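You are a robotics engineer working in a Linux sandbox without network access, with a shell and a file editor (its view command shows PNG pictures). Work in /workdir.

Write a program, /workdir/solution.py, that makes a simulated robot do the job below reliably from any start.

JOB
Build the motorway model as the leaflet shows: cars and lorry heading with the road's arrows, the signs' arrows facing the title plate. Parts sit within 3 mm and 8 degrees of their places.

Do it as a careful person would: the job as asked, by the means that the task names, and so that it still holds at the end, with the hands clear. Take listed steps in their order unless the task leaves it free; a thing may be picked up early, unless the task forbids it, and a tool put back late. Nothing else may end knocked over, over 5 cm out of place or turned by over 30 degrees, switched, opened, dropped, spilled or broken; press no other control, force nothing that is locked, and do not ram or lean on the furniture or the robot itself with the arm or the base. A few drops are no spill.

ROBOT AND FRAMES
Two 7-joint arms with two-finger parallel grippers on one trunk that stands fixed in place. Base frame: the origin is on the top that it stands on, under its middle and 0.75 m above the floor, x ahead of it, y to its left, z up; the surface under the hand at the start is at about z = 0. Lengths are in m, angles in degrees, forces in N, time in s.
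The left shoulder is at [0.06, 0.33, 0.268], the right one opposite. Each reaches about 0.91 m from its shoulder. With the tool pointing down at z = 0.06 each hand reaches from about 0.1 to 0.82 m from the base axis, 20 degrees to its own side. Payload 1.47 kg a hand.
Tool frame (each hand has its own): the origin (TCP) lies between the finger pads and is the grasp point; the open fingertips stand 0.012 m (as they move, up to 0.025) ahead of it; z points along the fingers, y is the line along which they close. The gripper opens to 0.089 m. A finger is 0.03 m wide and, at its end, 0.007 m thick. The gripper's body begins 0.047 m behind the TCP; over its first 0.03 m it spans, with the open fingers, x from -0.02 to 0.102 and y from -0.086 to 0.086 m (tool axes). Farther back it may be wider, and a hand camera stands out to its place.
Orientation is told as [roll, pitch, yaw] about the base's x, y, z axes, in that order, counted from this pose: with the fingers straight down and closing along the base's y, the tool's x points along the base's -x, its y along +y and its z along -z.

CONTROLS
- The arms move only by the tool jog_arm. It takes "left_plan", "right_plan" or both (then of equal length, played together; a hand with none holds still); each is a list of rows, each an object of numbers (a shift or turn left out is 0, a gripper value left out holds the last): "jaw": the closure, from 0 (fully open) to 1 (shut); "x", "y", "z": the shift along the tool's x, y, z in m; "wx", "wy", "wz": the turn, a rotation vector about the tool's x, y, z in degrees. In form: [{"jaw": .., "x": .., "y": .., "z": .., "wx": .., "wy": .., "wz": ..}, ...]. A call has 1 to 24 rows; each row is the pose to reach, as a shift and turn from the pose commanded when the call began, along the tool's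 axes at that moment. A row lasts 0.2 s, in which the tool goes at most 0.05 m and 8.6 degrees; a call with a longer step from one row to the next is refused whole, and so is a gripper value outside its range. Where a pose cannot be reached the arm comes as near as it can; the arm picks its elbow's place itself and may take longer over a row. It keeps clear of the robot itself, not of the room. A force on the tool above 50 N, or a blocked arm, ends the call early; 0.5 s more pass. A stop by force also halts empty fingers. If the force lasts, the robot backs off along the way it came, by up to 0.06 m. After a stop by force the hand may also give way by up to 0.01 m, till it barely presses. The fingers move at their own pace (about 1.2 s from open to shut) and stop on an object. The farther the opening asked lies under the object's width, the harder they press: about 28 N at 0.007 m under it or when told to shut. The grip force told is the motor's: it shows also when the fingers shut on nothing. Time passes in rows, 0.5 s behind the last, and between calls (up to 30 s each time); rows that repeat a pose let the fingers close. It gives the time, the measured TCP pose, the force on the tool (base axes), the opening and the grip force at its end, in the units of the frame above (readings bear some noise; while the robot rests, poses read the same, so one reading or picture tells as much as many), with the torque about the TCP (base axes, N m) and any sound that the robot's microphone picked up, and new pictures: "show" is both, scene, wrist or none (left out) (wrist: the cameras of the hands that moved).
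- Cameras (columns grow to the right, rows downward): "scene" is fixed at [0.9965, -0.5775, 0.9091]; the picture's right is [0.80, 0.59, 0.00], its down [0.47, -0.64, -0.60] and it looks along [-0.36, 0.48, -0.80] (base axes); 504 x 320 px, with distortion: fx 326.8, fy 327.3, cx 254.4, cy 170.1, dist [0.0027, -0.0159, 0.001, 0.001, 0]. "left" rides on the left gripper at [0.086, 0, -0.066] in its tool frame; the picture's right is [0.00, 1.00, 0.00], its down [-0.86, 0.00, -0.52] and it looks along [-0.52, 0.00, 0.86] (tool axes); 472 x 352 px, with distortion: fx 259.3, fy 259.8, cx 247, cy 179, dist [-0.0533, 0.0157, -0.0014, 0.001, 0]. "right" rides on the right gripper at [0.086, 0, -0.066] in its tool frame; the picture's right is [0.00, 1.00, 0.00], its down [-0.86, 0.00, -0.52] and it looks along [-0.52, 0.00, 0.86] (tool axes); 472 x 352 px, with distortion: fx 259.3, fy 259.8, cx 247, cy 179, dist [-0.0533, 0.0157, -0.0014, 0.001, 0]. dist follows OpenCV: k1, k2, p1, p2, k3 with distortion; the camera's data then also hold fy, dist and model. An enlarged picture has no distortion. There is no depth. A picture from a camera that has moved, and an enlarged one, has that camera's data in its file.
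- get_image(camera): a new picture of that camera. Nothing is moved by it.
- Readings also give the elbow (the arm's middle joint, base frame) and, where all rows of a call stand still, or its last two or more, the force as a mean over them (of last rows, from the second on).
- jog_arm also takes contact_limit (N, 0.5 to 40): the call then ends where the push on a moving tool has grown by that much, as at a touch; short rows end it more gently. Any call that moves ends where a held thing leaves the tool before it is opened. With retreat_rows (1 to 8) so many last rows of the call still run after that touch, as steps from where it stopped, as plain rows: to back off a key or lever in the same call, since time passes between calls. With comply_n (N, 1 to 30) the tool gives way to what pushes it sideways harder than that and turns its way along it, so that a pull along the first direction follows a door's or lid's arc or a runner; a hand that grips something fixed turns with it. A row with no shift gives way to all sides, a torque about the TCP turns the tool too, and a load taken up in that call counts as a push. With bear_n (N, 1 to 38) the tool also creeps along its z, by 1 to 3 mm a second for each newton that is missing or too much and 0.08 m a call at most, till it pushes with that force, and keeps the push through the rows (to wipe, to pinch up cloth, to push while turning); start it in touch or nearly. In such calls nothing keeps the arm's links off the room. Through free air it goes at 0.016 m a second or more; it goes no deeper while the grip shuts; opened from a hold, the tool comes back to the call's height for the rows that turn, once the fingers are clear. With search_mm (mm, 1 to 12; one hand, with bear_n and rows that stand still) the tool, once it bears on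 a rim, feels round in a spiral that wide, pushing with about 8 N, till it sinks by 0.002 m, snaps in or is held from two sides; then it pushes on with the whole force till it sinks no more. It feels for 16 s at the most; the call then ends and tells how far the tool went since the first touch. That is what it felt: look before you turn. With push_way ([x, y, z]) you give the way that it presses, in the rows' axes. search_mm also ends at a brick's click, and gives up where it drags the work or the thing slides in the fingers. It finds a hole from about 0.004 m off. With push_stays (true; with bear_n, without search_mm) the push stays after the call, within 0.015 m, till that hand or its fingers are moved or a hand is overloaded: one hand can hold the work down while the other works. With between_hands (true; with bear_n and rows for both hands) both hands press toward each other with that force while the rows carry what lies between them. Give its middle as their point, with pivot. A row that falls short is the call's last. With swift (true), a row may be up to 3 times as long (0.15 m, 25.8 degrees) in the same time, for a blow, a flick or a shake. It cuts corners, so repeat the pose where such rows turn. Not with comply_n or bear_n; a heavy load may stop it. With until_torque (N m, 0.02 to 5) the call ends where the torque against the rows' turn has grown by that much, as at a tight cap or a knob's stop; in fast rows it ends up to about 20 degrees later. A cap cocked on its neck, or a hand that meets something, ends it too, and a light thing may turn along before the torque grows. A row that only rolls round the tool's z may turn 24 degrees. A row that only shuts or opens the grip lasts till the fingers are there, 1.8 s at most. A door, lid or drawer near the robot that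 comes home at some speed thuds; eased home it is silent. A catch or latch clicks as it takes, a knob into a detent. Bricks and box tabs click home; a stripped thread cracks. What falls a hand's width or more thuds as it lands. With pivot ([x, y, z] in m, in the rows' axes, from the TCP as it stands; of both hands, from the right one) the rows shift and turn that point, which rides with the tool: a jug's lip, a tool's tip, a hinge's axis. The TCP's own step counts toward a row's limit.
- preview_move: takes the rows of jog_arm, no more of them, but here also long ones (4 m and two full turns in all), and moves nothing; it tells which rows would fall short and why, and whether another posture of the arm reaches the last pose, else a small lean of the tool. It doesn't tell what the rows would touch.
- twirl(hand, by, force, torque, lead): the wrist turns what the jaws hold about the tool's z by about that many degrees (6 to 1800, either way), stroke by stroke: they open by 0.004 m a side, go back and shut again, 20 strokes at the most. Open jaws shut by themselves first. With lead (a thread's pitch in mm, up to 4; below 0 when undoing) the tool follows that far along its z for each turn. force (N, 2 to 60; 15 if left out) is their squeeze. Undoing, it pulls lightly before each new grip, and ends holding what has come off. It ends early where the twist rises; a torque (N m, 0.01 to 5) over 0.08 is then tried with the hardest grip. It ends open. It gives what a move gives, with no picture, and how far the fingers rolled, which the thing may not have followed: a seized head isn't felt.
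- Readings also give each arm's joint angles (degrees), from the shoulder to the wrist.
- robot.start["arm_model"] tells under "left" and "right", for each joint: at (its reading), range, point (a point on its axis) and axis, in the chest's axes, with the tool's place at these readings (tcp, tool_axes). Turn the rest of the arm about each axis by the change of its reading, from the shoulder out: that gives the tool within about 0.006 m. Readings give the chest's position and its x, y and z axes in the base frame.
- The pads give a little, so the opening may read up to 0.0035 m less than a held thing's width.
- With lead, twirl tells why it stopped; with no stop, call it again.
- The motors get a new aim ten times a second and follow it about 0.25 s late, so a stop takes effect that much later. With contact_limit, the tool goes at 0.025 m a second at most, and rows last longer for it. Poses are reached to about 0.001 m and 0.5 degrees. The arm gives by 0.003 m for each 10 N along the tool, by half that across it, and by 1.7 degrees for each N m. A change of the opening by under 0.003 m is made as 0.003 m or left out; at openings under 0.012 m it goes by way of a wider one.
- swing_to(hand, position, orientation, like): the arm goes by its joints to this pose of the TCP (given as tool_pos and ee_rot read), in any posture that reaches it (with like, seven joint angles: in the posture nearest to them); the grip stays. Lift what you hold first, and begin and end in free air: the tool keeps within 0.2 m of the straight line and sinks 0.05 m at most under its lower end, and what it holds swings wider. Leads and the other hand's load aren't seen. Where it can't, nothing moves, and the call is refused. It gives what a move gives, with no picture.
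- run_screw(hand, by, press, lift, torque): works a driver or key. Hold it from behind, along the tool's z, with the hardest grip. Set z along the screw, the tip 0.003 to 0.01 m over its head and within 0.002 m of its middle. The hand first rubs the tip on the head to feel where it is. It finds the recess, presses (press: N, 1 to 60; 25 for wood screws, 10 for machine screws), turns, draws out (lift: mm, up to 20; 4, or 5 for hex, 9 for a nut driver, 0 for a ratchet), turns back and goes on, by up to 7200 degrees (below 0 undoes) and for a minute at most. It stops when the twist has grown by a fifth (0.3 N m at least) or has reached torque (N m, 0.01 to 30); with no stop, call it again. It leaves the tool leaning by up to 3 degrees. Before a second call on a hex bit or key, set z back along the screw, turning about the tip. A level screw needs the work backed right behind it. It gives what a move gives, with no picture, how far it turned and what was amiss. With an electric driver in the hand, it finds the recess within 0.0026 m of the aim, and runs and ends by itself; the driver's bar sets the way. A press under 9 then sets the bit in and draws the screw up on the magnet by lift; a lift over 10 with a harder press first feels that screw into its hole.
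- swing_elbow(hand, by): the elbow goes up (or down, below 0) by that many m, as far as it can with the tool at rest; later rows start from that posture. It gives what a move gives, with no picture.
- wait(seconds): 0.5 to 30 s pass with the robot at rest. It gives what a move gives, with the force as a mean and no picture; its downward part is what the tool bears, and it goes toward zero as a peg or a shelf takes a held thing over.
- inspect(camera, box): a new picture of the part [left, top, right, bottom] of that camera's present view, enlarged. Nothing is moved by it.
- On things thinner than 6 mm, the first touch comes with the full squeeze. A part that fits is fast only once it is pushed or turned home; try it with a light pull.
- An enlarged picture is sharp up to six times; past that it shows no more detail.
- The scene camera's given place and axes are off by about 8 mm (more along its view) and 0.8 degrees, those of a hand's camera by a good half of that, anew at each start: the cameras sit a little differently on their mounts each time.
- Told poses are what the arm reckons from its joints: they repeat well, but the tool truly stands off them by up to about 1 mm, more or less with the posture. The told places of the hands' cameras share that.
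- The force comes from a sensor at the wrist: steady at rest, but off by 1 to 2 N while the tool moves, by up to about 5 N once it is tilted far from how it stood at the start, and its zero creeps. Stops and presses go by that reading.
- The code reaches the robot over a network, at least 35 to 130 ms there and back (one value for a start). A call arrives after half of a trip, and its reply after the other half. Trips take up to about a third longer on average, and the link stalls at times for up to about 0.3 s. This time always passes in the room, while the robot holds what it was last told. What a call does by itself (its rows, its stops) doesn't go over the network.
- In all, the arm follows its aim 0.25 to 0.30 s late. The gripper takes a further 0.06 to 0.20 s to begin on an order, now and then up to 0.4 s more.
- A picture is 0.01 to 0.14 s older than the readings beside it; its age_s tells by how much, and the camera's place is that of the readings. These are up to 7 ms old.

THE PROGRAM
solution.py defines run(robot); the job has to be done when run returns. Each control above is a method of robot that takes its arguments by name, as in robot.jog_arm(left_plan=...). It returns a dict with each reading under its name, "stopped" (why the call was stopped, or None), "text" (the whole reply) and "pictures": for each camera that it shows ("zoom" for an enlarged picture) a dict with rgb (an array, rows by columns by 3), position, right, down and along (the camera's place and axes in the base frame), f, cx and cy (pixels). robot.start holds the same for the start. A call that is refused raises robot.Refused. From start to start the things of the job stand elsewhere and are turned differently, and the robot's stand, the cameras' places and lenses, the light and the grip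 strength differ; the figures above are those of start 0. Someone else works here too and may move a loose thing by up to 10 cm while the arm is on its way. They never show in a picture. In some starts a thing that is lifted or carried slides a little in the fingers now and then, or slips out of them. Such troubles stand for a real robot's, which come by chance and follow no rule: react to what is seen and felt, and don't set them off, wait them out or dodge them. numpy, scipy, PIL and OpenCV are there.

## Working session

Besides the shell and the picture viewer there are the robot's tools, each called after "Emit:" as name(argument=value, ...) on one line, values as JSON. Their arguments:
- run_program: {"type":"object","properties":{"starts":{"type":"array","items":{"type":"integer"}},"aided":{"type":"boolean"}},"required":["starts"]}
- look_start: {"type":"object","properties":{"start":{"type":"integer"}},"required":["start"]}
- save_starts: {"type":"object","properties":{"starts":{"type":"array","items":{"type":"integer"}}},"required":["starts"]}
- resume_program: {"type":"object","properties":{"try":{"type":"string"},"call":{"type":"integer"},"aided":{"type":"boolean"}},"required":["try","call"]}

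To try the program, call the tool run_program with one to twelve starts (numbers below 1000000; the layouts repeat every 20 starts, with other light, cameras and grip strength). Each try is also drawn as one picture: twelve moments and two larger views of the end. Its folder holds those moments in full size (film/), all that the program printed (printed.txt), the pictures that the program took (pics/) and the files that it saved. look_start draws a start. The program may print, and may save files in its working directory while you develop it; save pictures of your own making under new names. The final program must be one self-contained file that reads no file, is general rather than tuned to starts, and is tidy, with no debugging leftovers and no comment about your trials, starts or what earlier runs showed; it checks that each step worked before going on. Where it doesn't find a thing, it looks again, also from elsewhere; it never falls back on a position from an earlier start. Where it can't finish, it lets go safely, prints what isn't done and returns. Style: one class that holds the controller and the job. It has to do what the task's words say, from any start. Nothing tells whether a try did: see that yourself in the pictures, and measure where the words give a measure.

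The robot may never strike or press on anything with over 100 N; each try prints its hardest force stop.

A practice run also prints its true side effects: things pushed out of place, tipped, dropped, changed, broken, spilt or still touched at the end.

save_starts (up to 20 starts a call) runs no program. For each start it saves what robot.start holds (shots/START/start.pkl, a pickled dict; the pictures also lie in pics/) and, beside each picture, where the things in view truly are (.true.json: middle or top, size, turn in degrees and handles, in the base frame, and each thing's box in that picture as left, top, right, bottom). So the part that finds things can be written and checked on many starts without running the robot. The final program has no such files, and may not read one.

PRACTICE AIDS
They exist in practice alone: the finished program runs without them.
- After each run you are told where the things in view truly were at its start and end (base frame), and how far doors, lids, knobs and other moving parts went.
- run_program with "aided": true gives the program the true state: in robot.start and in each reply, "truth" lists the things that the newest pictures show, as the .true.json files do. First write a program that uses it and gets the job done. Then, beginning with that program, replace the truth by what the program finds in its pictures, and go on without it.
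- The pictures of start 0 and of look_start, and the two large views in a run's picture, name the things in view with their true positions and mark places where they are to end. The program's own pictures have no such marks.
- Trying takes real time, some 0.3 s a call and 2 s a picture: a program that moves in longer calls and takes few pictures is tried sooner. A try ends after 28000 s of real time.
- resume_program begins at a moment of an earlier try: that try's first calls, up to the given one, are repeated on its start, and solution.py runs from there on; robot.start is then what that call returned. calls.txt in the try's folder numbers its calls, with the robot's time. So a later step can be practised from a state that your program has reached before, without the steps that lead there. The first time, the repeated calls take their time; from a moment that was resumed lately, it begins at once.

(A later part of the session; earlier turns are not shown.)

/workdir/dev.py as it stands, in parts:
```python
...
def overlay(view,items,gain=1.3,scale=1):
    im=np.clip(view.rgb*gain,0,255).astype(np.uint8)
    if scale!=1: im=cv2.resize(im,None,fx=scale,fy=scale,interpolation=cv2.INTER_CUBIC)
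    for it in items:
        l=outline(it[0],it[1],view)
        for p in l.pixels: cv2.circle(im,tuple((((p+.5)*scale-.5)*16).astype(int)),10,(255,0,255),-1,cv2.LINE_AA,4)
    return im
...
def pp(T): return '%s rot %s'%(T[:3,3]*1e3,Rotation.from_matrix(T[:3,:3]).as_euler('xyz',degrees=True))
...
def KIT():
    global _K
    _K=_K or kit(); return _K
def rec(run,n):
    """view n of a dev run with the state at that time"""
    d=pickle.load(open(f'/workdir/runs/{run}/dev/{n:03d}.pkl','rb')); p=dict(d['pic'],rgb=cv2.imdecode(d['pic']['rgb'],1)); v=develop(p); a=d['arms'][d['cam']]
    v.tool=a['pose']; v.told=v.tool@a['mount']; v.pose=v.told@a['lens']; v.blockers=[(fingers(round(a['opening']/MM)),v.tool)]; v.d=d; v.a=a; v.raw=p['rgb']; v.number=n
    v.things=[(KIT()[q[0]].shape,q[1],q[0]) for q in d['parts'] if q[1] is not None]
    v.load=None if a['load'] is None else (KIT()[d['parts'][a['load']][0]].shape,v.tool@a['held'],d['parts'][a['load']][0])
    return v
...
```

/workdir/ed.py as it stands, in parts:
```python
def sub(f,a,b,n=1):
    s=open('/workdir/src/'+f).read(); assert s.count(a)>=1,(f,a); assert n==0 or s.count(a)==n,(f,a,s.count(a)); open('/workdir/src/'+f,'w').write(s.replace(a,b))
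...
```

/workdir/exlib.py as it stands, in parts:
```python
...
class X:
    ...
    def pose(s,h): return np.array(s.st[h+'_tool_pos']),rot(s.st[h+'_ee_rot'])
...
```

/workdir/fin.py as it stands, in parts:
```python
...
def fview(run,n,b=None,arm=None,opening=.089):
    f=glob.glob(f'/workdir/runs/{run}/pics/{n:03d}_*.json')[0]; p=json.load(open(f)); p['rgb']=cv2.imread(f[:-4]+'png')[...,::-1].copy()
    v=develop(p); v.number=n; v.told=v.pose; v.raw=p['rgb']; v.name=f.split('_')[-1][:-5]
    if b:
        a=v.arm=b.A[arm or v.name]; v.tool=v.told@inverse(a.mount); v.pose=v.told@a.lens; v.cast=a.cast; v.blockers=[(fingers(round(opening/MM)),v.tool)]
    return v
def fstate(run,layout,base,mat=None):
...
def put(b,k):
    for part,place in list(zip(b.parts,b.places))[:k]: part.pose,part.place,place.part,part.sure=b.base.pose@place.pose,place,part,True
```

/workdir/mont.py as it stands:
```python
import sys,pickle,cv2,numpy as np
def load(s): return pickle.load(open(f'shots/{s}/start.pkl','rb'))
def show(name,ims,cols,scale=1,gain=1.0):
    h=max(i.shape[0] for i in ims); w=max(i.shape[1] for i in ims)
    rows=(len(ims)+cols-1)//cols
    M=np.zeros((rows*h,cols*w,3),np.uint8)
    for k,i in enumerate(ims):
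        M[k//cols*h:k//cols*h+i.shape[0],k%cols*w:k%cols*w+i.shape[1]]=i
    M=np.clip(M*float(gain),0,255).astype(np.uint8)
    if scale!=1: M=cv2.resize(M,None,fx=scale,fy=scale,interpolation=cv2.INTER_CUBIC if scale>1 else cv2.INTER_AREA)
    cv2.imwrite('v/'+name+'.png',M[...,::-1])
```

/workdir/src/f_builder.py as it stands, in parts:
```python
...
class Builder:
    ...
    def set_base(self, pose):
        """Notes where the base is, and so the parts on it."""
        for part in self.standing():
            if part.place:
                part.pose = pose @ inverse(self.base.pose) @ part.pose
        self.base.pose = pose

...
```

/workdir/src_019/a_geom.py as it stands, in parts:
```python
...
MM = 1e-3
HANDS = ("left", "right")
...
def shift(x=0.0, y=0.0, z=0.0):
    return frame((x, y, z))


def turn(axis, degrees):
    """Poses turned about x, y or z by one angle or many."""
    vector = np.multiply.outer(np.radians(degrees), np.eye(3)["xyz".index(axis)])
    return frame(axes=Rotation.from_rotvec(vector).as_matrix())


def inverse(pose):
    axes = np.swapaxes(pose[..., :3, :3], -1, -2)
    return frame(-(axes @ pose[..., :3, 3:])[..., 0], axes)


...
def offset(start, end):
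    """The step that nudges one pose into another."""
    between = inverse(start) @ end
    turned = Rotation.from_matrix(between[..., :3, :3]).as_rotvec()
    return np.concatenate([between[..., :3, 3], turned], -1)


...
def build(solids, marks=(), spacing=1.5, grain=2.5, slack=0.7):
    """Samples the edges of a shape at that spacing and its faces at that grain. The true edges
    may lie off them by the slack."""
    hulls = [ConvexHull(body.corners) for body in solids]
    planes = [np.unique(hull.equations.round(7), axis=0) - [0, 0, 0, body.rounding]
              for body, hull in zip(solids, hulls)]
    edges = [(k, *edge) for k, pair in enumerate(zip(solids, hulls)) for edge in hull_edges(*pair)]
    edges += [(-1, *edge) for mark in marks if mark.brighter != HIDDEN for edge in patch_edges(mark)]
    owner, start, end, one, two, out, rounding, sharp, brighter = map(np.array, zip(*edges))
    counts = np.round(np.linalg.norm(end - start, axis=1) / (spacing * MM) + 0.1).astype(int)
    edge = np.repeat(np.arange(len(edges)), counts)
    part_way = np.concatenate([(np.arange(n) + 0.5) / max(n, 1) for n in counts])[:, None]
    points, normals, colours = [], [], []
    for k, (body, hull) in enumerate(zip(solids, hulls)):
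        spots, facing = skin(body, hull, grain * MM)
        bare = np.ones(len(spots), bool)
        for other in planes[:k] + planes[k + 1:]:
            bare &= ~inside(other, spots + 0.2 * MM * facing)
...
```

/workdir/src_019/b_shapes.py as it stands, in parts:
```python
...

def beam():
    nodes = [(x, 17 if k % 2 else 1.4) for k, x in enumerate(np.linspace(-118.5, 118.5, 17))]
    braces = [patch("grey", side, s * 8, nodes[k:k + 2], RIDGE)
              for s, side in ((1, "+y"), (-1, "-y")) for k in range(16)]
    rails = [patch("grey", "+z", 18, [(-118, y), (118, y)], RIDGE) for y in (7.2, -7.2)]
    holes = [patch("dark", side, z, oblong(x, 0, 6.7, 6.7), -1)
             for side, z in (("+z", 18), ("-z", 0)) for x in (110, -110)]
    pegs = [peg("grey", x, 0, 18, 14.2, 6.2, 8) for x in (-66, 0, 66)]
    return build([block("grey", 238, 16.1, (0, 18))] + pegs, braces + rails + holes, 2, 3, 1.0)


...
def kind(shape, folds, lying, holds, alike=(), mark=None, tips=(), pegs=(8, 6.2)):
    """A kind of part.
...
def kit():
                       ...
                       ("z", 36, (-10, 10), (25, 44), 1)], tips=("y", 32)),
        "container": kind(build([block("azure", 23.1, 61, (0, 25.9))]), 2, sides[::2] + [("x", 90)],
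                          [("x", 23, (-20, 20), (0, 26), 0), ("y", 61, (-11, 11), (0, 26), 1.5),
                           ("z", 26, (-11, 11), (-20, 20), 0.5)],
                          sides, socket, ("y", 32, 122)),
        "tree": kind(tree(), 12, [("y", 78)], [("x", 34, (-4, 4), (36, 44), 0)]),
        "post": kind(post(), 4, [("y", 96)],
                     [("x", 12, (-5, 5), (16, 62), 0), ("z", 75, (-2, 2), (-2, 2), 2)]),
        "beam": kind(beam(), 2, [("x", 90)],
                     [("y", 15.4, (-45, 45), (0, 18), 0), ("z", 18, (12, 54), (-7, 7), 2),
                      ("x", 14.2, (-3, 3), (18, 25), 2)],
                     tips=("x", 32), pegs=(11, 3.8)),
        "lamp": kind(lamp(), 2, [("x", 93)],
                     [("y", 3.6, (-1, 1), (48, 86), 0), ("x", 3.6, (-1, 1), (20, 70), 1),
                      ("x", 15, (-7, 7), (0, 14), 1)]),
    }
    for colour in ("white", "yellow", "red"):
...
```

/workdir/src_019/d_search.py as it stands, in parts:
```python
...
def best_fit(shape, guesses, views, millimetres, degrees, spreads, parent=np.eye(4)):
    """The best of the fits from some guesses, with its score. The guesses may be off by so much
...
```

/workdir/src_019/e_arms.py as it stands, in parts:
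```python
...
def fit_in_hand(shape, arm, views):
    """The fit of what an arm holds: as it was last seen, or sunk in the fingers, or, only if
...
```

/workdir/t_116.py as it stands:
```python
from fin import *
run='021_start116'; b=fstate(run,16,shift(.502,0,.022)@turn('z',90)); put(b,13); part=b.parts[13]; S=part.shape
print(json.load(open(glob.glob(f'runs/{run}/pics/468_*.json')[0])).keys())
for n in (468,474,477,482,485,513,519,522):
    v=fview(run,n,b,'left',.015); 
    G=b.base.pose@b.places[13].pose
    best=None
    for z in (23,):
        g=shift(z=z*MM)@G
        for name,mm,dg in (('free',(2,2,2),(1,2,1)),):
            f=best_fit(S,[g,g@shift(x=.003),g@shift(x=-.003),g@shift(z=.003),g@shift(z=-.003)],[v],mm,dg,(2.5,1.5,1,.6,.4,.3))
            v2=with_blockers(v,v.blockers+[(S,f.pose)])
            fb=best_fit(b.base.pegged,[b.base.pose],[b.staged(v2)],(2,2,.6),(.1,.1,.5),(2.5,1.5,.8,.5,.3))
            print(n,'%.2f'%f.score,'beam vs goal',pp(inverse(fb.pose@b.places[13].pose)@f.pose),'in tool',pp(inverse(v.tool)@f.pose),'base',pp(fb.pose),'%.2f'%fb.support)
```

```bash
cd /workdir && sed -n 1,12p dev.py; sed -n 78,95p dev.py; cat >> t_116.py <<'E'
    if n in (468,513):
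        im=overlay(v,[(S,f.pose)],1.3,4); raw=cv2.resize(np.clip(v.rgb*1.3,0,255).astype(np.uint8),None,fx=4,fy=4,interpolation=cv2.INTER_CUBIC)
        cv2.imwrite(f'v/o{n}.png',np.hstack([raw[:,760:1200],im[:,760:1200]])[...,::-1])
cv2.imwrite('v/a.png',np.hstack([cv2.imread('v/o468.png'),cv2.imread('v/o513.png')]))
E
python3 t_116.py >/dev/null
```

```text
import sys,glob,pickle,time
for _f in sorted(glob.glob('/workdir/src/*.py')): exec(compile(open(_f).read(),_f,'exec'))
from mont import show
from geo import logs,lab,ortho,tri,onz
np.set_printoptions(precision=3,suppress=True,linewidth=170)
def overlay(view,items,gain=1.3,scale=1):
    im=np.clip(view.rgb*gain,0,255).astype(np.uint8)
    if scale!=1: im=cv2.resize(im,None,fx=scale,fy=scale,interpolation=cv2.INTER_CUBIC)
    for it in items:
        l=outline(it[0],it[1],view)
        for p in l.pixels: cv2.circle(im,tuple((((p+.5)*scale-.5)*16).astype(int)),10,(255,0,255),-1,cv2.LINE_AA,4)
    return im
def crop(v,S,P,s=3,pad=12,raw=False,size=None):
    u=project(v,carry(inverse(v.pose)@P,S.corners))[0]; lo=np.maximum(u.min(0)-pad,0).astype(int); hi=np.minimum(u.max(0)+pad,v.rgb.shape[1::-1]).astype(int)
    im=overlay(v,[] if raw else [(S,P)],1.4,s); return im[lo[1]*s:hi[1]*s,lo[0]*s:hi[0]*s]
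```

View /workdir/v/a.png

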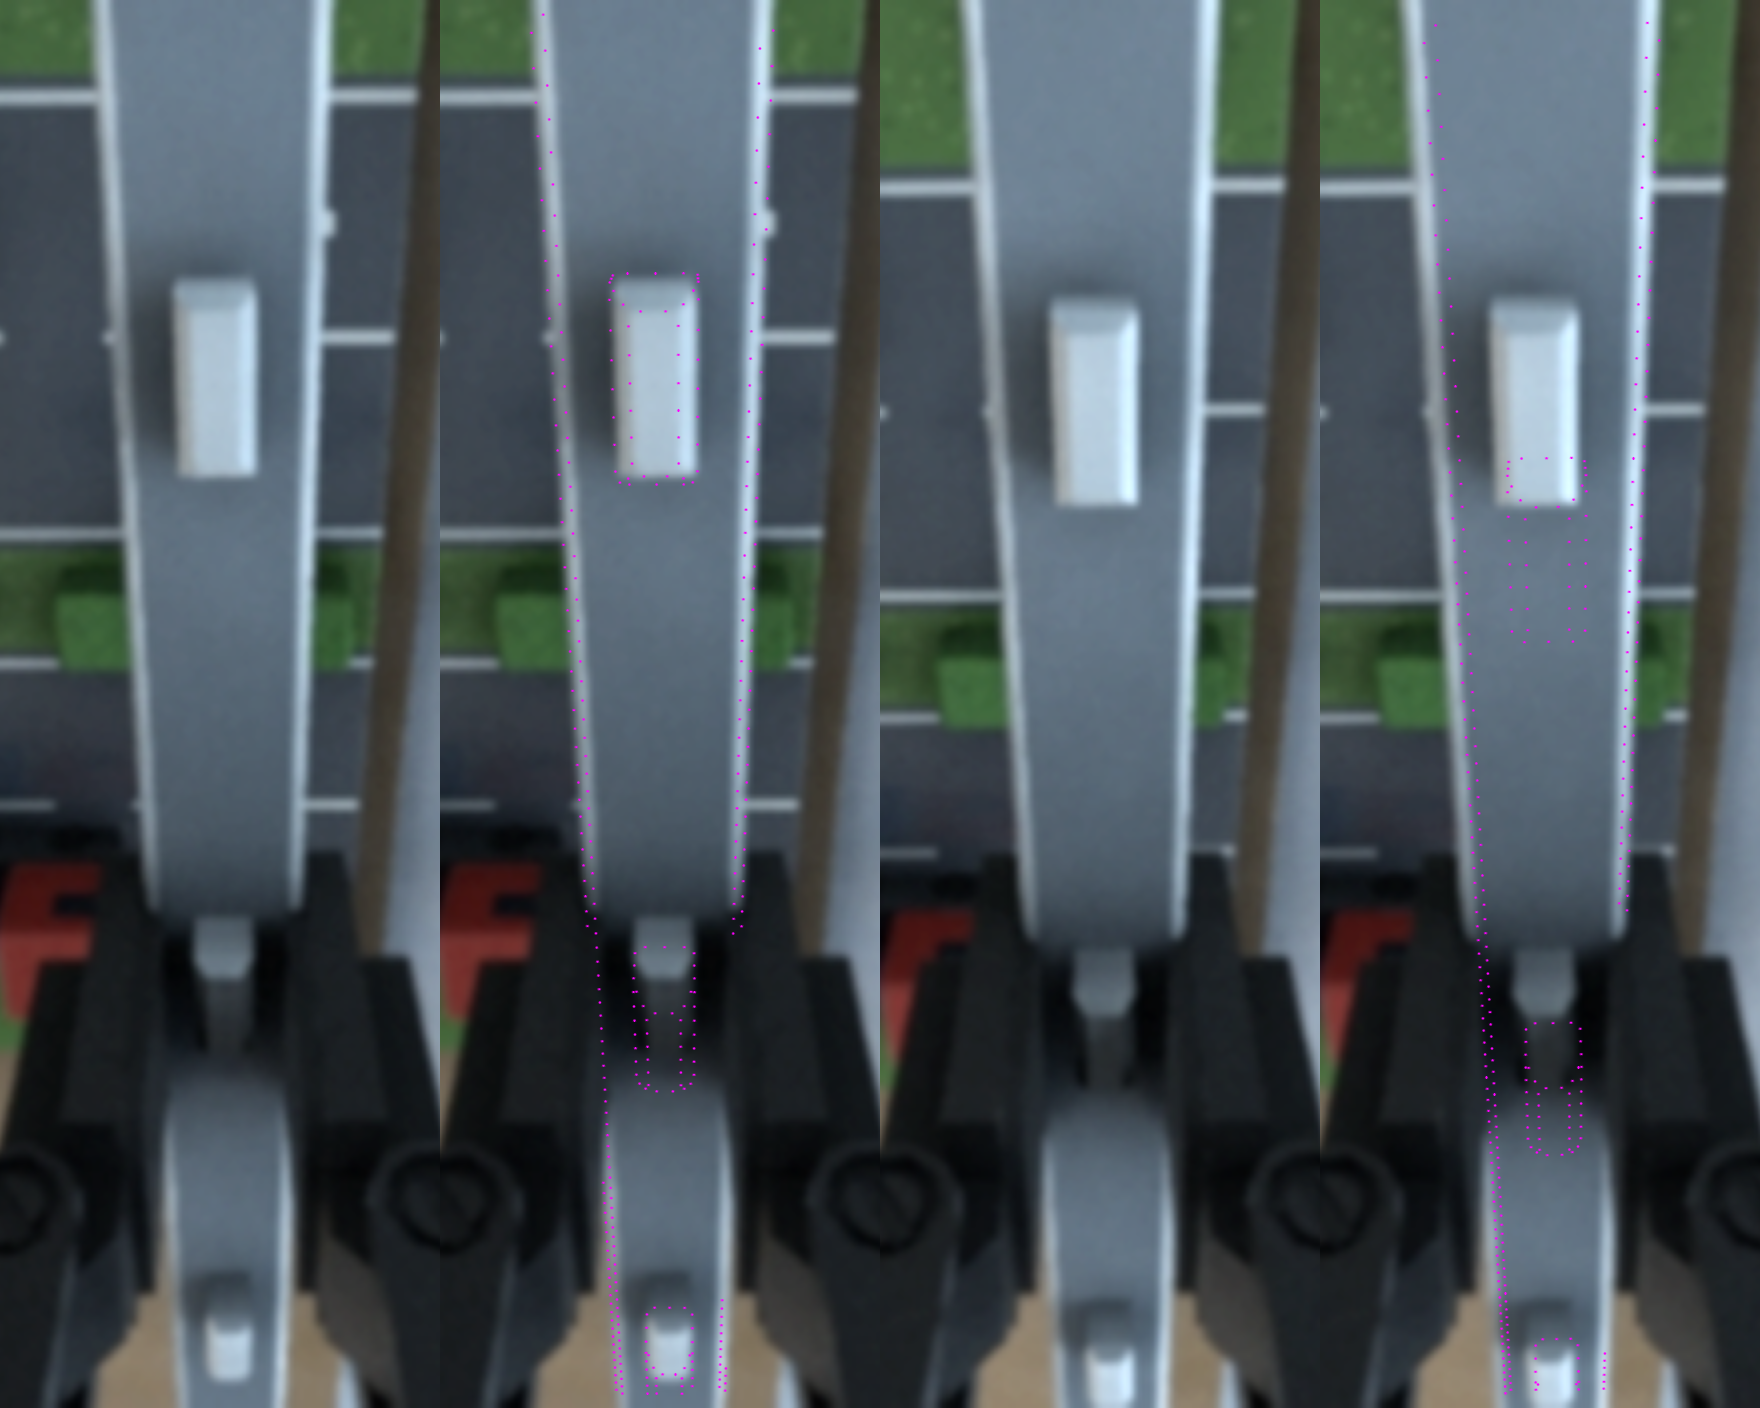

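```bash
cd /workdir && sed -n 54,77p dev.py; cat > t_116b.py <<'E'
from fin import *
run='021_start116'; b=fstate(run,16,shift(.502,0,.022)@turn('z',90)); put(b,13); part=b.parts[13]; S=part.shape
b.set_base(shift(.504,0.0001,.022)@turn('z',90))
G=b.base.pose@b.places[13].pose; arm=b.A['left']; arm.load=part; arm.grips=Record(width=.0154)
for seq in ((468,474,477,482,485),(513,519,522)):
  for n in seq:
    v=fview(run,n,b,'left',.015); arm.pose=v.tool
    if n==seq[0]: arm.held=inverse(v.tool)@shift(z=.023)@G; print('prior',pp(arm.held))
    print(n,'implied',pp(inverse(v.tool)@shift(z=.023)@G))
    f=fit_in_hand(S,arm,[v]); arm.held=inverse(v.tool)@f.pose; print('   fit %.3f'%f.score,pp(arm.held))
    if n==seq[0]:
        P=shift(z=.023)@G
        for dx in (-15,-12,-9,-6,-4,-3,-2,-1,0,1,2,3,4,6,9,12,15):
            g=P@shift(x=dx*MM); r=best_fit(S,[g],[v],(1,.7,.7),(.7,1.2,.7),(1.5,1,.6,.4,.3),v.tool); print('      dx',dx,'%.3f sup %.3f'%(r.score,r.support),pp(inverse(v.tool)@r.pose))
E
python3 t_116b.py | tail -n +9
```

```text
def KIT():
    global _K
    _K=_K or kit(); return _K
def rec(run,n):
    """view n of a dev run with the state at that time"""
    d=pickle.load(open(f'/workdir/runs/{run}/dev/{n:03d}.pkl','rb')); p=dict(d['pic'],rgb=cv2.imdecode(d['pic']['rgb'],1)); v=develop(p); a=d['arms'][d['cam']]
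    v.tool=a['pose']; v.told=v.tool@a['mount']; v.pose=v.told@a['lens']; v.blockers=[(fingers(round(a['opening']/MM)),v.tool)]; v.d=d; v.a=a; v.raw=p['rgb']; v.number=n
    v.things=[(KIT()[q[0]].shape,q[1],q[0]) for q in d['parts'] if q[1] is not None]
    v.load=None if a['load'] is None else (KIT()[d['parts'][a['load']][0]].shape,v.tool@a['held'],d['parts'][a['load']][0])
    return v
def state(run,upto,at=None,keep=True):
    """a Builder with the views 1..upto of a run and the state believed at picture `at`"""
    r=Record(start=pickle.load(open(f'/workdir/runs/{run}/dev/start.pkl','rb')),Refused=KeyError); b=Builder(r)
    d=pickle.load(open(f'/workdir/runs/{run}/dev/{at or upto:03d}.pkl','rb')); b.base.pose,b.mat.pose,b.leaflet.pose=d['base'],d['mat'],d['leaflet']; b.lowest=OVER_PARTS
    A={a.name:a for a in b.arms}
    for a in b.arms: a.lens=d['arms'][a.name]['lens']
    for n in range(max(1,upto-35),upto+1):
        v=rec(run,n); v.arm=A[v.d['cam']]; v.pose=v.told@v.arm.lens
        if v.load: v.blockers.append(v.load[:2])
        b.views.append(v)
    b.pictures=upto+1
    if keep:
        for p,q in zip(b.parts,d['parts']): p.pose=q[1]
    return b
prior [ 6.134  1.022 27.846] rot [-179.774   -0.122 -179.611]
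468 implied [ 6.134  1.022 27.846] rot [-179.774   -0.122 -179.611]
   fit 0.592 [ 5.981  0.916 27.094] rot [-179.698   -0.666 -179.746]
      dx -15 0.524 sup 0.586 [21.388  1.015 26.567] rot [-179.82     0.199 -179.801]
      dx -12 0.531 sup 0.585 [18.288  0.997 26.695] rot [-179.802    0.053 -179.799]
      dx -9 0.583 sup 0.636 [15.167  1.024 26.42 ] rot [-179.729    0.424 -179.825]
      dx -6 0.617 sup 0.665 [11.882  0.969 26.809] rot [-179.716   -0.661 -179.762]
      dx -4 0.610 sup 0.658 [10.625  0.931 27.283] rot [-179.724   -0.851 -179.75 ]
      dx -3 0.615 sup 0.630 [ 9.641  0.883 27.543] rot [-179.707   -1.116 -179.696]
      dx -2 0.620 sup 0.662 [ 8.225  0.969 26.894] rot [-179.645   -0.257 -179.785]
      dx -1 0.617 sup 0.661 [ 7.572  0.964 26.913] rot [-179.638   -0.316 -179.768]
      dx 0 0.592 sup 0.638 [ 5.981  0.916 27.094] rot [-179.697   -0.666 -179.746]
      dx 1 0.591 sup 0.631 [ 5.258  0.929 26.975] rot [-179.72    -0.495 -179.762]
      dx 2 0.587 sup 0.640 [ 3.568  0.921 26.887] rot [-179.71    -0.663 -179.753]
      dx 3 0.595 sup 0.635 [ 2.523  0.903 26.919] rot [-179.745   -0.677 -179.742]
      dx 4 0.595 sup 0.629 [ 1.907  0.895 26.992] rot [-179.742   -0.537 -179.744]
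      dx 6 0.580 sup 0.612 [-0.22   0.863 27.123] rot [-179.71    -0.907 -179.711]
      dx 9 0.567 sup 0.603 [-3.019  0.865 26.933] rot [-179.752   -0.646 -179.721]
      dx 12 0.551 sup 0.568 [-5.81   0.802 27.425] rot [-179.689   -1.124 -179.682]
      dx 15 0.530 sup 0.545 [-8.775  0.805 27.273] rot [-179.759   -0.902 -179.695]
474 implied [ 6.713  0.026 21.61 ] rot [-179.874    0.408  179.905]
   fit 0.623 [ 5.919  0.683 29.321] rot [-179.567   -1.959 -179.551]
477 implied [ 6.189  1.018 25.711] rot [-179.877    0.403 -179.588]
   fit 0.623 [ 5.872  0.673 29.089] rot [-179.597   -2.347 -179.535]
482 implied [ 5.88   1.289 31.134] rot [-179.578    1.322 -179.972]
   fit 0.622 [ 6.189  0.689 28.901] rot [-179.631   -2.327 -179.535]
485 implied [-0.839  2.284 30.915] rot [-179.456   -1.452 -179.926]
   fit 0.626 [ 6.239  0.688 28.813] rot [-179.694   -2.384 -179.542]
prior [-6.052  0.708 27.187] rot [-179.877    0.179 -179.881]
513 implied [-6.052  0.708 27.187] rot [-179.877    0.179 -179.881]
   fit 0.571 [-5.938  0.391 26.643] rot [-179.871   -2.246 -179.585]
      dx -15 0.591 sup 0.474 [ 8.783  0.277 27.09 ] rot [ 179.852   -0.98  -179.708]
      dx -12 0.658 sup 0.551 [ 5.922  0.273 27.1  ] rot [ 179.824    0.169 -179.879]
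      dx -9 0.627 sup 0.528 [ 3.198  0.393 26.571] rot [ 179.934   -2.216 -179.586]
      dx -6 0.598 sup 0.510 [-0.382  0.41  26.412] rot [-179.959   -2.31  -179.571]
      dx -4 0.595 sup 0.513 [-2.314  0.418 26.431] rot [-179.919   -2.359 -179.572]
      dx -3 0.594 sup 0.509 [-3.281  0.403 26.572] rot [-179.903   -2.493 -179.569]
      dx -2 0.594 sup 0.488 [-3.788  0.402 26.578] rot [-179.858   -2.201 -179.586]
      dx -1 0.577 sup 0.478 [-4.95   0.383 26.55 ] rot [-179.918   -2.216 -179.577]
      dx 0 0.571 sup 0.471 [-5.935  0.391 26.644] rot [-179.871   -2.244 -179.586]
      dx 1 0.565 sup 0.462 [-6.962  0.395 26.605] rot [-179.811   -2.197 -179.587]
      dx 2 0.562 sup 0.463 [-8.04   0.391 26.704] rot [-179.786   -2.246 -179.588]
      dx 3 0.563 sup 0.437 [-8.727  0.339 26.905] rot [-179.785   -1.574 -179.633]
      dx 4 0.545 sup 0.449 [-10.207   0.381  26.581] rot [-179.791   -2.188 -179.584]
      dx 6 0.544 sup 0.449 [-11.999   0.382  26.656] rot [-179.785   -2.293 -179.579]
      dx 9 0.543 sup 0.469 [-14.978   0.378  26.664] rot [-179.793   -2.591 -179.555]
      dx 12 0.526 sup 0.473 [-18.023   0.372  26.576] rot [-179.802   -2.688 -179.537]
      dx 15 0.525 sup 0.471 [-21.023   0.358  26.565] rot [-179.799   -2.627 -179.54 ]
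519 implied [-5.245 -0.832 21.516] rot [-179.857   -0.271 -179.845]
   fit 0.555 [-6.017  0.422 25.988] rot [-179.928   -4.557 -179.491]
522 implied [-6.7   -0.009 27.662] rot [ 179.913   -0.964 -179.835]
   fit 0.540 [-6.025  0.447 25.734] rot [-179.946   -4.963 -179.491]
```

```bash
cd /workdir && cat > t_bset.py <<'E'
# collects beam pictures: pick views and hover views
from dev import *
out=[]
for run in sorted(r.split('/')[-1] for r in glob.glob('runs/01[2-7]*')):
    if run.endswith('start25'): continue
    fs=sorted(glob.glob(f'runs/{run}/dev/[0-9]*.pkl')); prev=None
    for f in fs:
        d=pickle.load(open(f,'rb')); n=int(f[-7:-4])
        if d['cam'] not in HANDS: continue
        a=d['arms'][d['cam']]
        if a['load'] is not None and d['parts'][a['load']][0]=='beam':
            if prev!=n-1: out.append((run,n-1,'pick'))
            out.append((run,n,'hover')); prev=n
        elif prev==n-1: out.append((run,n,'free'))
print(len(out)); pickle.dump(out,open('bset.pkl','wb'))
import itertools
for k,g in itertools.groupby(out,lambda o:o[0]): print(k,[(o[1],o[2][0]) for o in g])
E
python3 t_bset.py
```

```text
69
012_start22 [(82, 'p'), (83, 'h'), (84, 'f')]
013_start45 [(84, 'p'), (85, 'h'), (86, 'f')]
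013_start55 [(93, 'p'), (94, 'h'), (95, 'h'), (96, 'h'), (97, 'h'), (98, 'f'), (99, 'p'), (100, 'h'), (101, 'f')]
013_start56 [(83, 'p'), (84, 'h'), (85, 'f')]
014_start30 [(69, 'p'), (70, 'h'), (71, 'f')]
014_start41 [(69, 'p'), (70, 'h'), (71, 'f')]
014_start65 [(67, 'p'), (68, 'h'), (69, 'f')]
014_start68 [(66, 'p'), (67, 'h'), (68, 'f')]
015_start26 [(73, 'p'), (74, 'h'), (75, 'f')]
015_start37 [(81, 'p'), (82, 'h'), (83, 'f')]
015_start39 [(87, 'p'), (88, 'h'), (89, 'f')]
015_start43 [(69, 'p'), (70, 'h'), (71, 'f')]
016_start31 [(71, 'p'), (72, 'h'), (73, 'f')]
016_start33 [(66, 'p'), (67, 'h'), (68, 'f')]
016_start38 [(77, 'p'), (78, 'h'), (79, 'f')]
016_start46 [(74, 'p'), (75, 'h'), (76, 'f')]
016_start85 [(96, 'p'), (97, 'h'), (98, 'f')]
017_start47 [(69, 'p'), (70, 'h'), (71, 'f')]
017_start52 [(71, 'p'), (72, 'h'), (73, 'f')]
017_start54 [(78, 'p'), (79, 'h'), (80, 'f')]
017_start66 [(86, 'p'), (87, 'h'), (88, 'f')]
```

```bash
cd /workdir && python3 - <<'E'
from ed import sub
sub('a_geom.py',"counts = np.round(np.linalg.norm(end - start, axis=1) / (spacing * MM) + 0.1).astype(int)","counts = np.round(np.linalg.norm((end - start) / spacing, axis=1) / MM + 0.1).astype(int)",1)
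sub('b_shapes.py',"def beam():","def beam(spacing):",1)
sub('b_shapes.py',"braces + rails + holes, 2, 3, 1.0)","braces + rails + holes, spacing, 3, 1.0)",1)
sub('b_shapes.py','kind(beam(), 2,','kind(beam(2), 2,',1)
E
cat > t_bfit.py <<'E'
from dev import *
B=pickle.load(open('bset.pkl','rb')); S=KIT()['beam'].shape
def cases():
    for run,n,what in B:
        v=rec(run,n); v.cast=v.a.get('cast',0)
        P=v.load[1] if what=='hover' else [t[1] for t in v.things if t[2]=='beam'][0]
        if what!='hover': v.blockers+= [(t[0],t[1]) for t in v.things if t[2]!='beam']
        yield run,n,what,v,P
if __name__=='__main__':
    F=beam((8,.6,2)); print(len(S.points),len(F.points))
    for run,n,what,v,P in cases():
        if what=='free': continue
        res=[]; t=time.time()
        for dx in np.arange(-14,15,2):
            r=best_fit(F,[P@shift(x=dx*MM)],[v],(1.5,.5,.7),(.5,.7,.5),(1.5,1,.6,.4,.3),P); res.append((r.score,r.support,dx,offset(P,r.pose)))
        res.sort(key=lambda r:-r[0]); o=res[0][3]; other=[r for r in res if abs(r[3][0]-o[0])>1.2*MM][0]
        print(run,n,what,'%.2f sup %.2f'%res[0][:2],o[:3]*1e3,np.degrees(o[3:]).round(1),' next %.2f at %.1f'%(other[0],other[3][0]*1e3),'%.1fs'%(time.time()-t))
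E
python3 t_bfit.py
```

```text
1408 940
012_start22 82 pick 0.65 sup 0.73 [-0.145 -0.183  0.077] [-0.1  0.1  0. ]  next 0.52 at -1.8 0.4s
012_start22 83 hover 0.70 sup 0.62 [0.015 0.041 0.217] [-0.   0.1 -0.1]  next 0.48 at 11.2 0.2s
013_start45 84 pick 0.58 sup 0.68 [-0.291 -0.031  0.546] [-0.  -0.1 -0.1]  next 0.46 at 1.3 0.4s
013_start45 85 hover 0.68 sup 0.64 [ 0.153 -0.253  0.18 ] [ 0.  -0.3 -0.1]  next 0.41 at -11.0 0.2s
013_start55 93 pick 0.58 sup 0.68 [3.448 0.141 0.21 ] [-0.1 -0.7  0.4]  next 0.45 at 5.4 0.3s
013_start55 94 hover 0.43 sup 0.43 [-0.521  0.364 -0.357] [-0.1  0.8 -0.1]  next 0.42 at -3.0 0.2s
013_start55 95 hover 0.43 sup 0.50 [-2.586 -0.2   -0.234] [ 0.  -0.1  0. ]  next 0.41 at 1.3 0.2s
013_start55 96 hover 0.43 sup 0.50 [-3.51  -0.014  0.015] [-0. -0. -0.]  next 0.43 at 0.7 0.2s
013_start55 97 hover 0.50 sup 0.54 [ 0.553  0.03  -0.516] [-0.  0.  0.]  next 0.44 at -3.7 0.2s
013_start55 99 pick 0.60 sup 0.74 [-0.209 -0.255  0.279] [ 0.   0.1 -0.3]  next 0.53 at 1.1 0.4s
013_start55 100 hover 0.54 sup 0.57 [-0.249  0.019  0.227] [-0.1  0.2  0. ]  next 0.37 at 10.4 0.2s
013_start56 83 pick 0.59 sup 0.71 [-1.386  0.551  0.07 ] [-0.2  0.1  0.3]  next 0.52 at 0.4 0.4s
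013_start56 84 hover 0.64 sup 0.66 [-0.276  0.287 -0.409] [-0.2 -0.1  0.2]  next 0.49 at -3.1 0.2s
014_start30 69 pick 0.58 sup 0.68 [ 0.066 -0.14  -0.045] [-0.1 -0.  -0. ]  next 0.47 at 3.2 0.4s
014_start30 70 hover 0.61 sup 0.65 [ 0.016 -0.204  0.697] [-0.   0.2 -0.2]  next 0.51 at 1.7 0.2s
014_start41 69 pick 0.49 sup 0.61 [-0.622  0.119  0.49 ] [-0.   0.1  0.1]  next 0.40 at -4.2 0.4s
014_start41 70 hover 0.65 sup 0.52 [-0.476 -0.079 -0.463] [ 0.   0.1 -0.3]  next 0.47 at 1.7 0.2s
014_start65 67 pick 0.53 sup 0.63 [-0.932  0.021 -0.257] [-0.   0.1  0. ]  next 0.42 at 1.2 0.4s
014_start65 68 hover 0.53 sup 0.54 [ 0.447 -0.1    0.62 ] [ 0.  -0.2  0.3]  next 0.48 at -1.2 0.2s
014_start68 66 pick 0.65 sup 0.75 [-0.024 -0.068 -0.548] [-0.1 -1.   0. ]  next 0.51 at 2.0 0.4s
014_start68 67 hover 0.59 sup 0.59 [ 0.061 -0.337  0.811] [0.1 0.2 0.4]  next 0.53 at -1.7 0.2s
015_start26 73 pick 0.63 sup 0.72 [-0.557 -0.051  0.075] [-0.   0.  -0.1]  next 0.46 at -3.4 0.4s
015_start26 74 hover 0.67 sup 0.69 [-0.399 -0.109  0.523] [-0.1  0.2  0.1]  next 0.58 at 1.0 0.2s
015_start37 81 pick 0.63 sup 0.74 [-0.771 -0.     0.496] [-0.   0.1 -0.1]  next 0.54 at 0.7 0.4s
015_start37 82 hover 0.64 sup 0.64 [-0.488 -0.173  0.538] [-0.   0.1  0.2]  next 0.60 at 1.0 0.2s
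015_start39 87 pick 0.66 sup 0.72 [-1.496  0.009  0.85 ] [-0.1  0.6  0.1]  next 0.59 at -2.9 0.4s
015_start39 88 hover 0.60 sup 0.60 [ 0.454 -0.285  0.705] [ 0.  -0.1  0.1]  next 0.44 at -12.1 0.2s
015_start43 69 pick 0.54 sup 0.63 [2.921 0.134 0.298] [-0.1 -0.4  0.1]  next 0.41 at 5.2 0.4s
015_start43 70 hover 0.49 sup 0.53 [ 0.198 -0.337  0.448] [ 0.1 -0.2  0.4]  next 0.42 at -1.5 0.2s
016_start31 71 pick 0.30 sup 0.36 [-7.689 -0.059  0.109] [0.1 0.6 0.2]  next 0.29 at -9.7 0.4s
016_start31 72 hover 0.59 sup 0.64 [ 0.91   0.019 -0.446] [ 0.  -0.2 -0.1]  next 0.44 at 3.5 0.2s
016_start33 66 pick 0.59 sup 0.71 [-0.194 -0.094  0.432] [-0.  -0.1  0.1]  next 0.48 at 1.2 0.4s
016_start33 67 hover 0.55 sup 0.51 [ 0.561 -0.139 -0.552] [ 0.  -0.1 -0.1]  next 0.46 at -11.0 0.2s
016_start38 77 pick 0.61 sup 0.69 [0.306 0.032 0.08 ] [ 0.  -0.   0.3]  next 0.50 at 3.5 0.4s
016_start38 78 hover 0.65 sup 0.67 [-0.362  0.055  0.668] [-0.1 -0.2  0.1]  next 0.55 at 1.5 0.2s
016_start46 74 pick 0.58 sup 0.70 [ 0.491 -1.013  0.41 ] [ 0.3 -0.   0. ]  next 0.53 at 2.1 0.4s
016_start46 75 hover 0.64 sup 0.63 [ 0.111 -0.013  0.12 ] [-0.1  0.2 -0.2]  next 0.45 at -1.7 0.2s
016_start85 96 pick 0.57 sup 0.70 [-0.315 -0.485  0.209] [ 0.1 -0.2 -0.1]  next 0.46 at 0.9 0.4s
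016_start85 97 hover 0.42 sup 0.58 [ 0.175 -0.11   0.309] [ 0.1 -0.1 -0. ]  next 0.37 at -1.4 0.2s
017_start47 69 pick 0.56 sup 0.68 [ 2.352 -0.565 -0.178] [ 0.2 -1.2  0. ]  next 0.48 at 0.6 0.4s
017_start47 70 hover 0.62 sup 0.64 [ 0.085 -0.374  0.943] [ 0.1 -0.2 -0.1]  next 0.55 at -1.8 0.2s
017_start52 71 pick 0.52 sup 0.66 [-0.268 -0.204  0.182] [ 0.   0.2 -0. ]  next 0.44 at -2.0 0.4s
017_start52 72 hover 0.57 sup 0.60 [ 0.005 -0.007  0.754] [ 0.   0.1 -0.2]  next 0.47 at 1.4 0.2s
017_start54 78 pick 0.52 sup 0.68 [ 0.246 -0.22   0.374] [-0.  -0.3 -0. ]  next 0.43 at 1.7 0.4s
017_start54 79 hover 0.55 sup 0.55 [ 1.391 -0.007 -0.009] [-0.  -0.2 -0.1]  next 0.44 at 3.4 0.2s
017_start66 86 pick 0.16 sup 0.38 [4.828 0.244 0.184] [-0.1 -0.5 -0.4]  next 0.14 at 8.9 0.4s
017_start66 87 hover 0.60 sup 0.66 [-0.585 -0.172  0.154] [-0.   0.1 -0.1]  next 0.39 at 11.7 0.2s
```

```bash
cd /workdir && cat > t_bfit2.py <<'E'
from t_bfit import *
from fin import *
F=beam((8,.6,2))
def go(tag,v,P,zs=(0,-3,-6),ps=(0,)):
    res=[]; t=time.time()
    for dx,dz,p in product(np.arange(-14,15,2),zs,ps):
        r=best_fit(F,[P@shift(dx*MM,0,dz*MM)@turn('y',p)],[v],(1.5,.5,.7),(.5,.7,.5),(1.5,1,.6,.4,.3),P); res.append((r.score,r.support,dx,offset(P,r.pose)))
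    res.sort(key=lambda r:-r[0]); o=res[0][3]; other=[r for r in res if abs(r[3][0]-o[0])>1.2*MM][0]; oz=[r for r in res if abs(r[3][2]-o[2])>2*MM][0]
    print(tag,'%.2f sup %.2f'%res[0][:2],(o[:3]*1e3).round(1),np.degrees(o[3:]).round(1),' next %.2f at %.1f'%(other[0],other[3][0]*1e3),' nextz %.2f'%oz[0],(oz[3][:3]*1e3).round(1),'%.1fs'%(time.time()-t))
if __name__=='__main__':
  for run,n,what,v,P in cases():
    if what=='hover': go(f'{run} {n}',v,P,(3,0,-3,-6))
  run='021_start116'; b=fstate(run,16,shift(.502,0,.022)@turn('z',90)); put(b,13); b.set_base(shift(.504,0.0001,.022)@turn('z',90)); G=b.base.pose@b.places[13].pose
  for seq in ((468,474,477,482,485),(513,519,522),(550,)):
    for n in seq:
        v=fview(run,n,b,'left',.015)
        if n==seq[0]: held=inverse(v.tool)@shift(z=.023)@G
        go(f'116 {n}',v,v.tool@held,(3,0,-3,-6))
E
python3 t_bfit2.py | grep -v "right 0\|left 0"
```

```text
012_start22 83 0.70 sup 0.62 [0.  0.  0.2] [-0.   0.1 -0.1]  next 0.61 at -1.8  nextz 0.56 [-1.   0.1  2.9] 0.8s
013_start45 85 0.68 sup 0.64 [ 0.2 -0.3  0.2] [ 0.  -0.3 -0.1]  next 0.53 at 3.0  nextz 0.55 [ 0.8 -0.1  3. ] 0.9s
013_start55 94 0.51 sup 0.54 [ 1.5  0.6 -3.2] [-0.3 -0.9 -0.2]  next 0.43 at 0.1  nextz 0.43 [-0.5  0.4 -0.4] 0.8s
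013_start55 95 0.53 sup 0.57 [ 1.2 -0.1 -3.6] [ 0.1 -0.1 -0.1]  next 0.46 at -0.3  nextz 0.43 [-2.6 -0.2 -0.2] 0.8s
013_start55 96 0.55 sup 0.58 [ 0.7  0.1 -3.8] [-0.   0.2 -0.1]  next 0.46 at -0.8  nextz 0.44 [ 3.   0.  -5.9] 0.8s
013_start55 97 0.57 sup 0.63 [ 0.4  0.1 -3.5] [-0.1  0.6 -0. ]  next 0.48 at -0.9  nextz 0.50 [ 0.6  0.  -0.5] 0.8s
013_start55 100 0.54 sup 0.57 [-0.2  0.   0.2] [-0.1  0.2  0. ]  next 0.42 at -2.8  nextz 0.44 [-0.4  0.1  3.3] 0.8s
013_start56 84 0.64 sup 0.66 [-0.3  0.3 -0.4] [-0.2 -0.1  0.2]  next 0.54 at 1.4  nextz 0.52 [-3.9  0.3  2.3] 0.8s
014_start30 70 0.61 sup 0.65 [ 0.  -0.2  0.7] [-0.   0.2 -0.2]  next 0.52 at -1.8  nextz 0.51 [-0.5  0.   2.8] 0.8s
014_start41 70 0.65 sup 0.52 [-0.5 -0.1 -0.5] [ 0.   0.1 -0.3]  next 0.50 at 3.4  nextz 0.50 [ 3.4 -0.1  2.9] 0.8s
014_start65 68 0.53 sup 0.54 [ 0.4 -0.1  0.6] [ 0.  -0.2  0.3]  next 0.48 at -1.2  nextz 0.45 [-3.8  0.1 -2.6] 0.8s
014_start68 67 0.59 sup 0.59 [ 0.1 -0.3  0.8] [0.1 0.2 0.4]  next 0.53 at -1.7  nextz 0.54 [ 0.5 -0.3  3.1] 0.9s
015_start26 74 0.67 sup 0.69 [-0.4 -0.1  0.5] [-0.1  0.2  0.1]  next 0.64 at -1.6  nextz 0.56 [-0.8  0.   3.1] 0.8s
015_start37 82 0.64 sup 0.64 [-0.5 -0.2  0.5] [-0.   0.1  0.2]  next 0.63 at -2.0  nextz 0.56 [ 3.8 -0.1 -2.7] 0.9s
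015_start39 88 0.60 sup 0.60 [ 0.5 -0.3  0.7] [ 0.  -0.1  0.1]  next 0.58 at 1.7  nextz 0.52 [ 0.6 -0.1  3.7] 0.9s
015_start43 70 0.49 sup 0.47 [ 0.5 -0.3  3. ] [ 0.1  0.4 -0.3]  next 0.45 at -4.5  nextz 0.49 [ 0.2 -0.3  0.4] 0.8s
016_start31 72 0.60 sup 0.61 [ 0.1  0.  -1.2] [-0.   0.2 -0.1]  next 0.57 at 1.6  nextz 0.45 [ 3.8 -0.1  2.5] 0.8s
016_start33 67 0.55 sup 0.51 [ 0.6 -0.1 -0.6] [ 0.  -0.1 -0.1]  next 0.46 at -11.0  nextz 0.47 [ 0.7 -0.1  2.6] 0.8s
016_start38 78 0.65 sup 0.67 [-0.4  0.1  0.7] [-0.1 -0.2  0.1]  next 0.61 at -2.0  nextz 0.54 [ 4.6  0.1 -2.6] 0.9s
016_start46 75 0.64 sup 0.63 [ 0.1 -0.   0.1] [-0.1  0.2 -0.2]  next 0.50 at -2.6  nextz 0.53 [-0.1  0.2  3. ] 0.8s
016_start85 97 0.42 sup 0.58 [ 0.2 -0.1  0.3] [ 0.1 -0.1 -0. ]  next 0.37 at -1.4  nextz 0.37 [ 3.2 -0.2  2.8] 0.9s
017_start47 70 0.62 sup 0.64 [ 0.1 -0.4  0.9] [ 0.1 -0.2 -0.1]  next 0.55 at -1.8  nextz 0.53 [ 1.3 -0.2  3.2] 0.9s
017_start52 72 0.57 sup 0.60 [ 0.  -0.   0.8] [ 0.   0.1 -0.2]  next 0.48 at -3.2  nextz 0.48 [-3.2  0.1  3.5] 0.8s
017_start54 79 0.55 sup 0.55 [ 1.4 -0.  -0. ] [-0.  -0.2 -0.1]  next 0.44 at 3.4  nextz 0.46 [2.  0.1 2.8] 0.9s
017_start66 87 0.60 sup 0.66 [-0.6 -0.2  0.2] [-0.   0.1 -0.1]  next 0.56 at -2.3  nextz 0.50 [-0.6  0.2  3.3] 0.9s
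116 468 0.60 sup 0.57 [-0.6 -0.3 -3.2] [ 0.1 -0.7  0.1]  next 0.54 at -2.4  nextz 0.54 [-2.4 -0.2 -0.6] 0.9s
116 474 0.59 sup 0.58 [-0.6 -0.3 -3.1] [ 0.1 -0.7  0.1]  next 0.54 at -2.4  nextz 0.54 [-2.4 -0.2 -0.7] 0.9s
116 477 0.60 sup 0.59 [-0.6 -0.3 -3. ] [ 0.1 -0.6  0.1]  next 0.54 at -2.4  nextz 0.54 [-2.4 -0.2 -0.6] 1.0s
116 482 0.60 sup 0.57 [-0.6 -0.3 -3.1] [ 0.1 -0.7  0.1]  next 0.54 at -2.4  nextz 0.54 [-2.4 -0.2 -0.6] 1.0s
116 485 0.59 sup 0.58 [-0.6 -0.3 -3.1] [ 0.  -0.7  0.1]  next 0.55 at -2.4  nextz 0.55 [-2.4 -0.1 -0.5] 0.9s
116 513 0.62 sup 0.58 [-12.2  -0.1   0.4] [-0.   0.2 -0.1]  next 0.49 at -14.6  nextz 0.50 [-12.5   0.1   3.3] 0.9s
116 519 0.54 sup 0.53 [-9.9 -0.1 -0.4] [-0.  -0.3  0.1]  next 0.54 at -8.0  nextz 0.54 [-8.  -0.2 -2.8] 0.9s
116 522 0.54 sup 0.50 [-8.  -0.2 -2.7] [ 0.   0.6 -0. ]  next 0.54 at -10.8  nextz 0.54 [-10.8  -0.2   0.1] 0.9s
116 550 0.46 sup 0.58 [-1.1  0.1 -0.5] [-0.1 -0.2  0.1]  next 0.33 at 0.2  nextz 0.32 [ 0.6  0.5 -2.8] 1.4s
```

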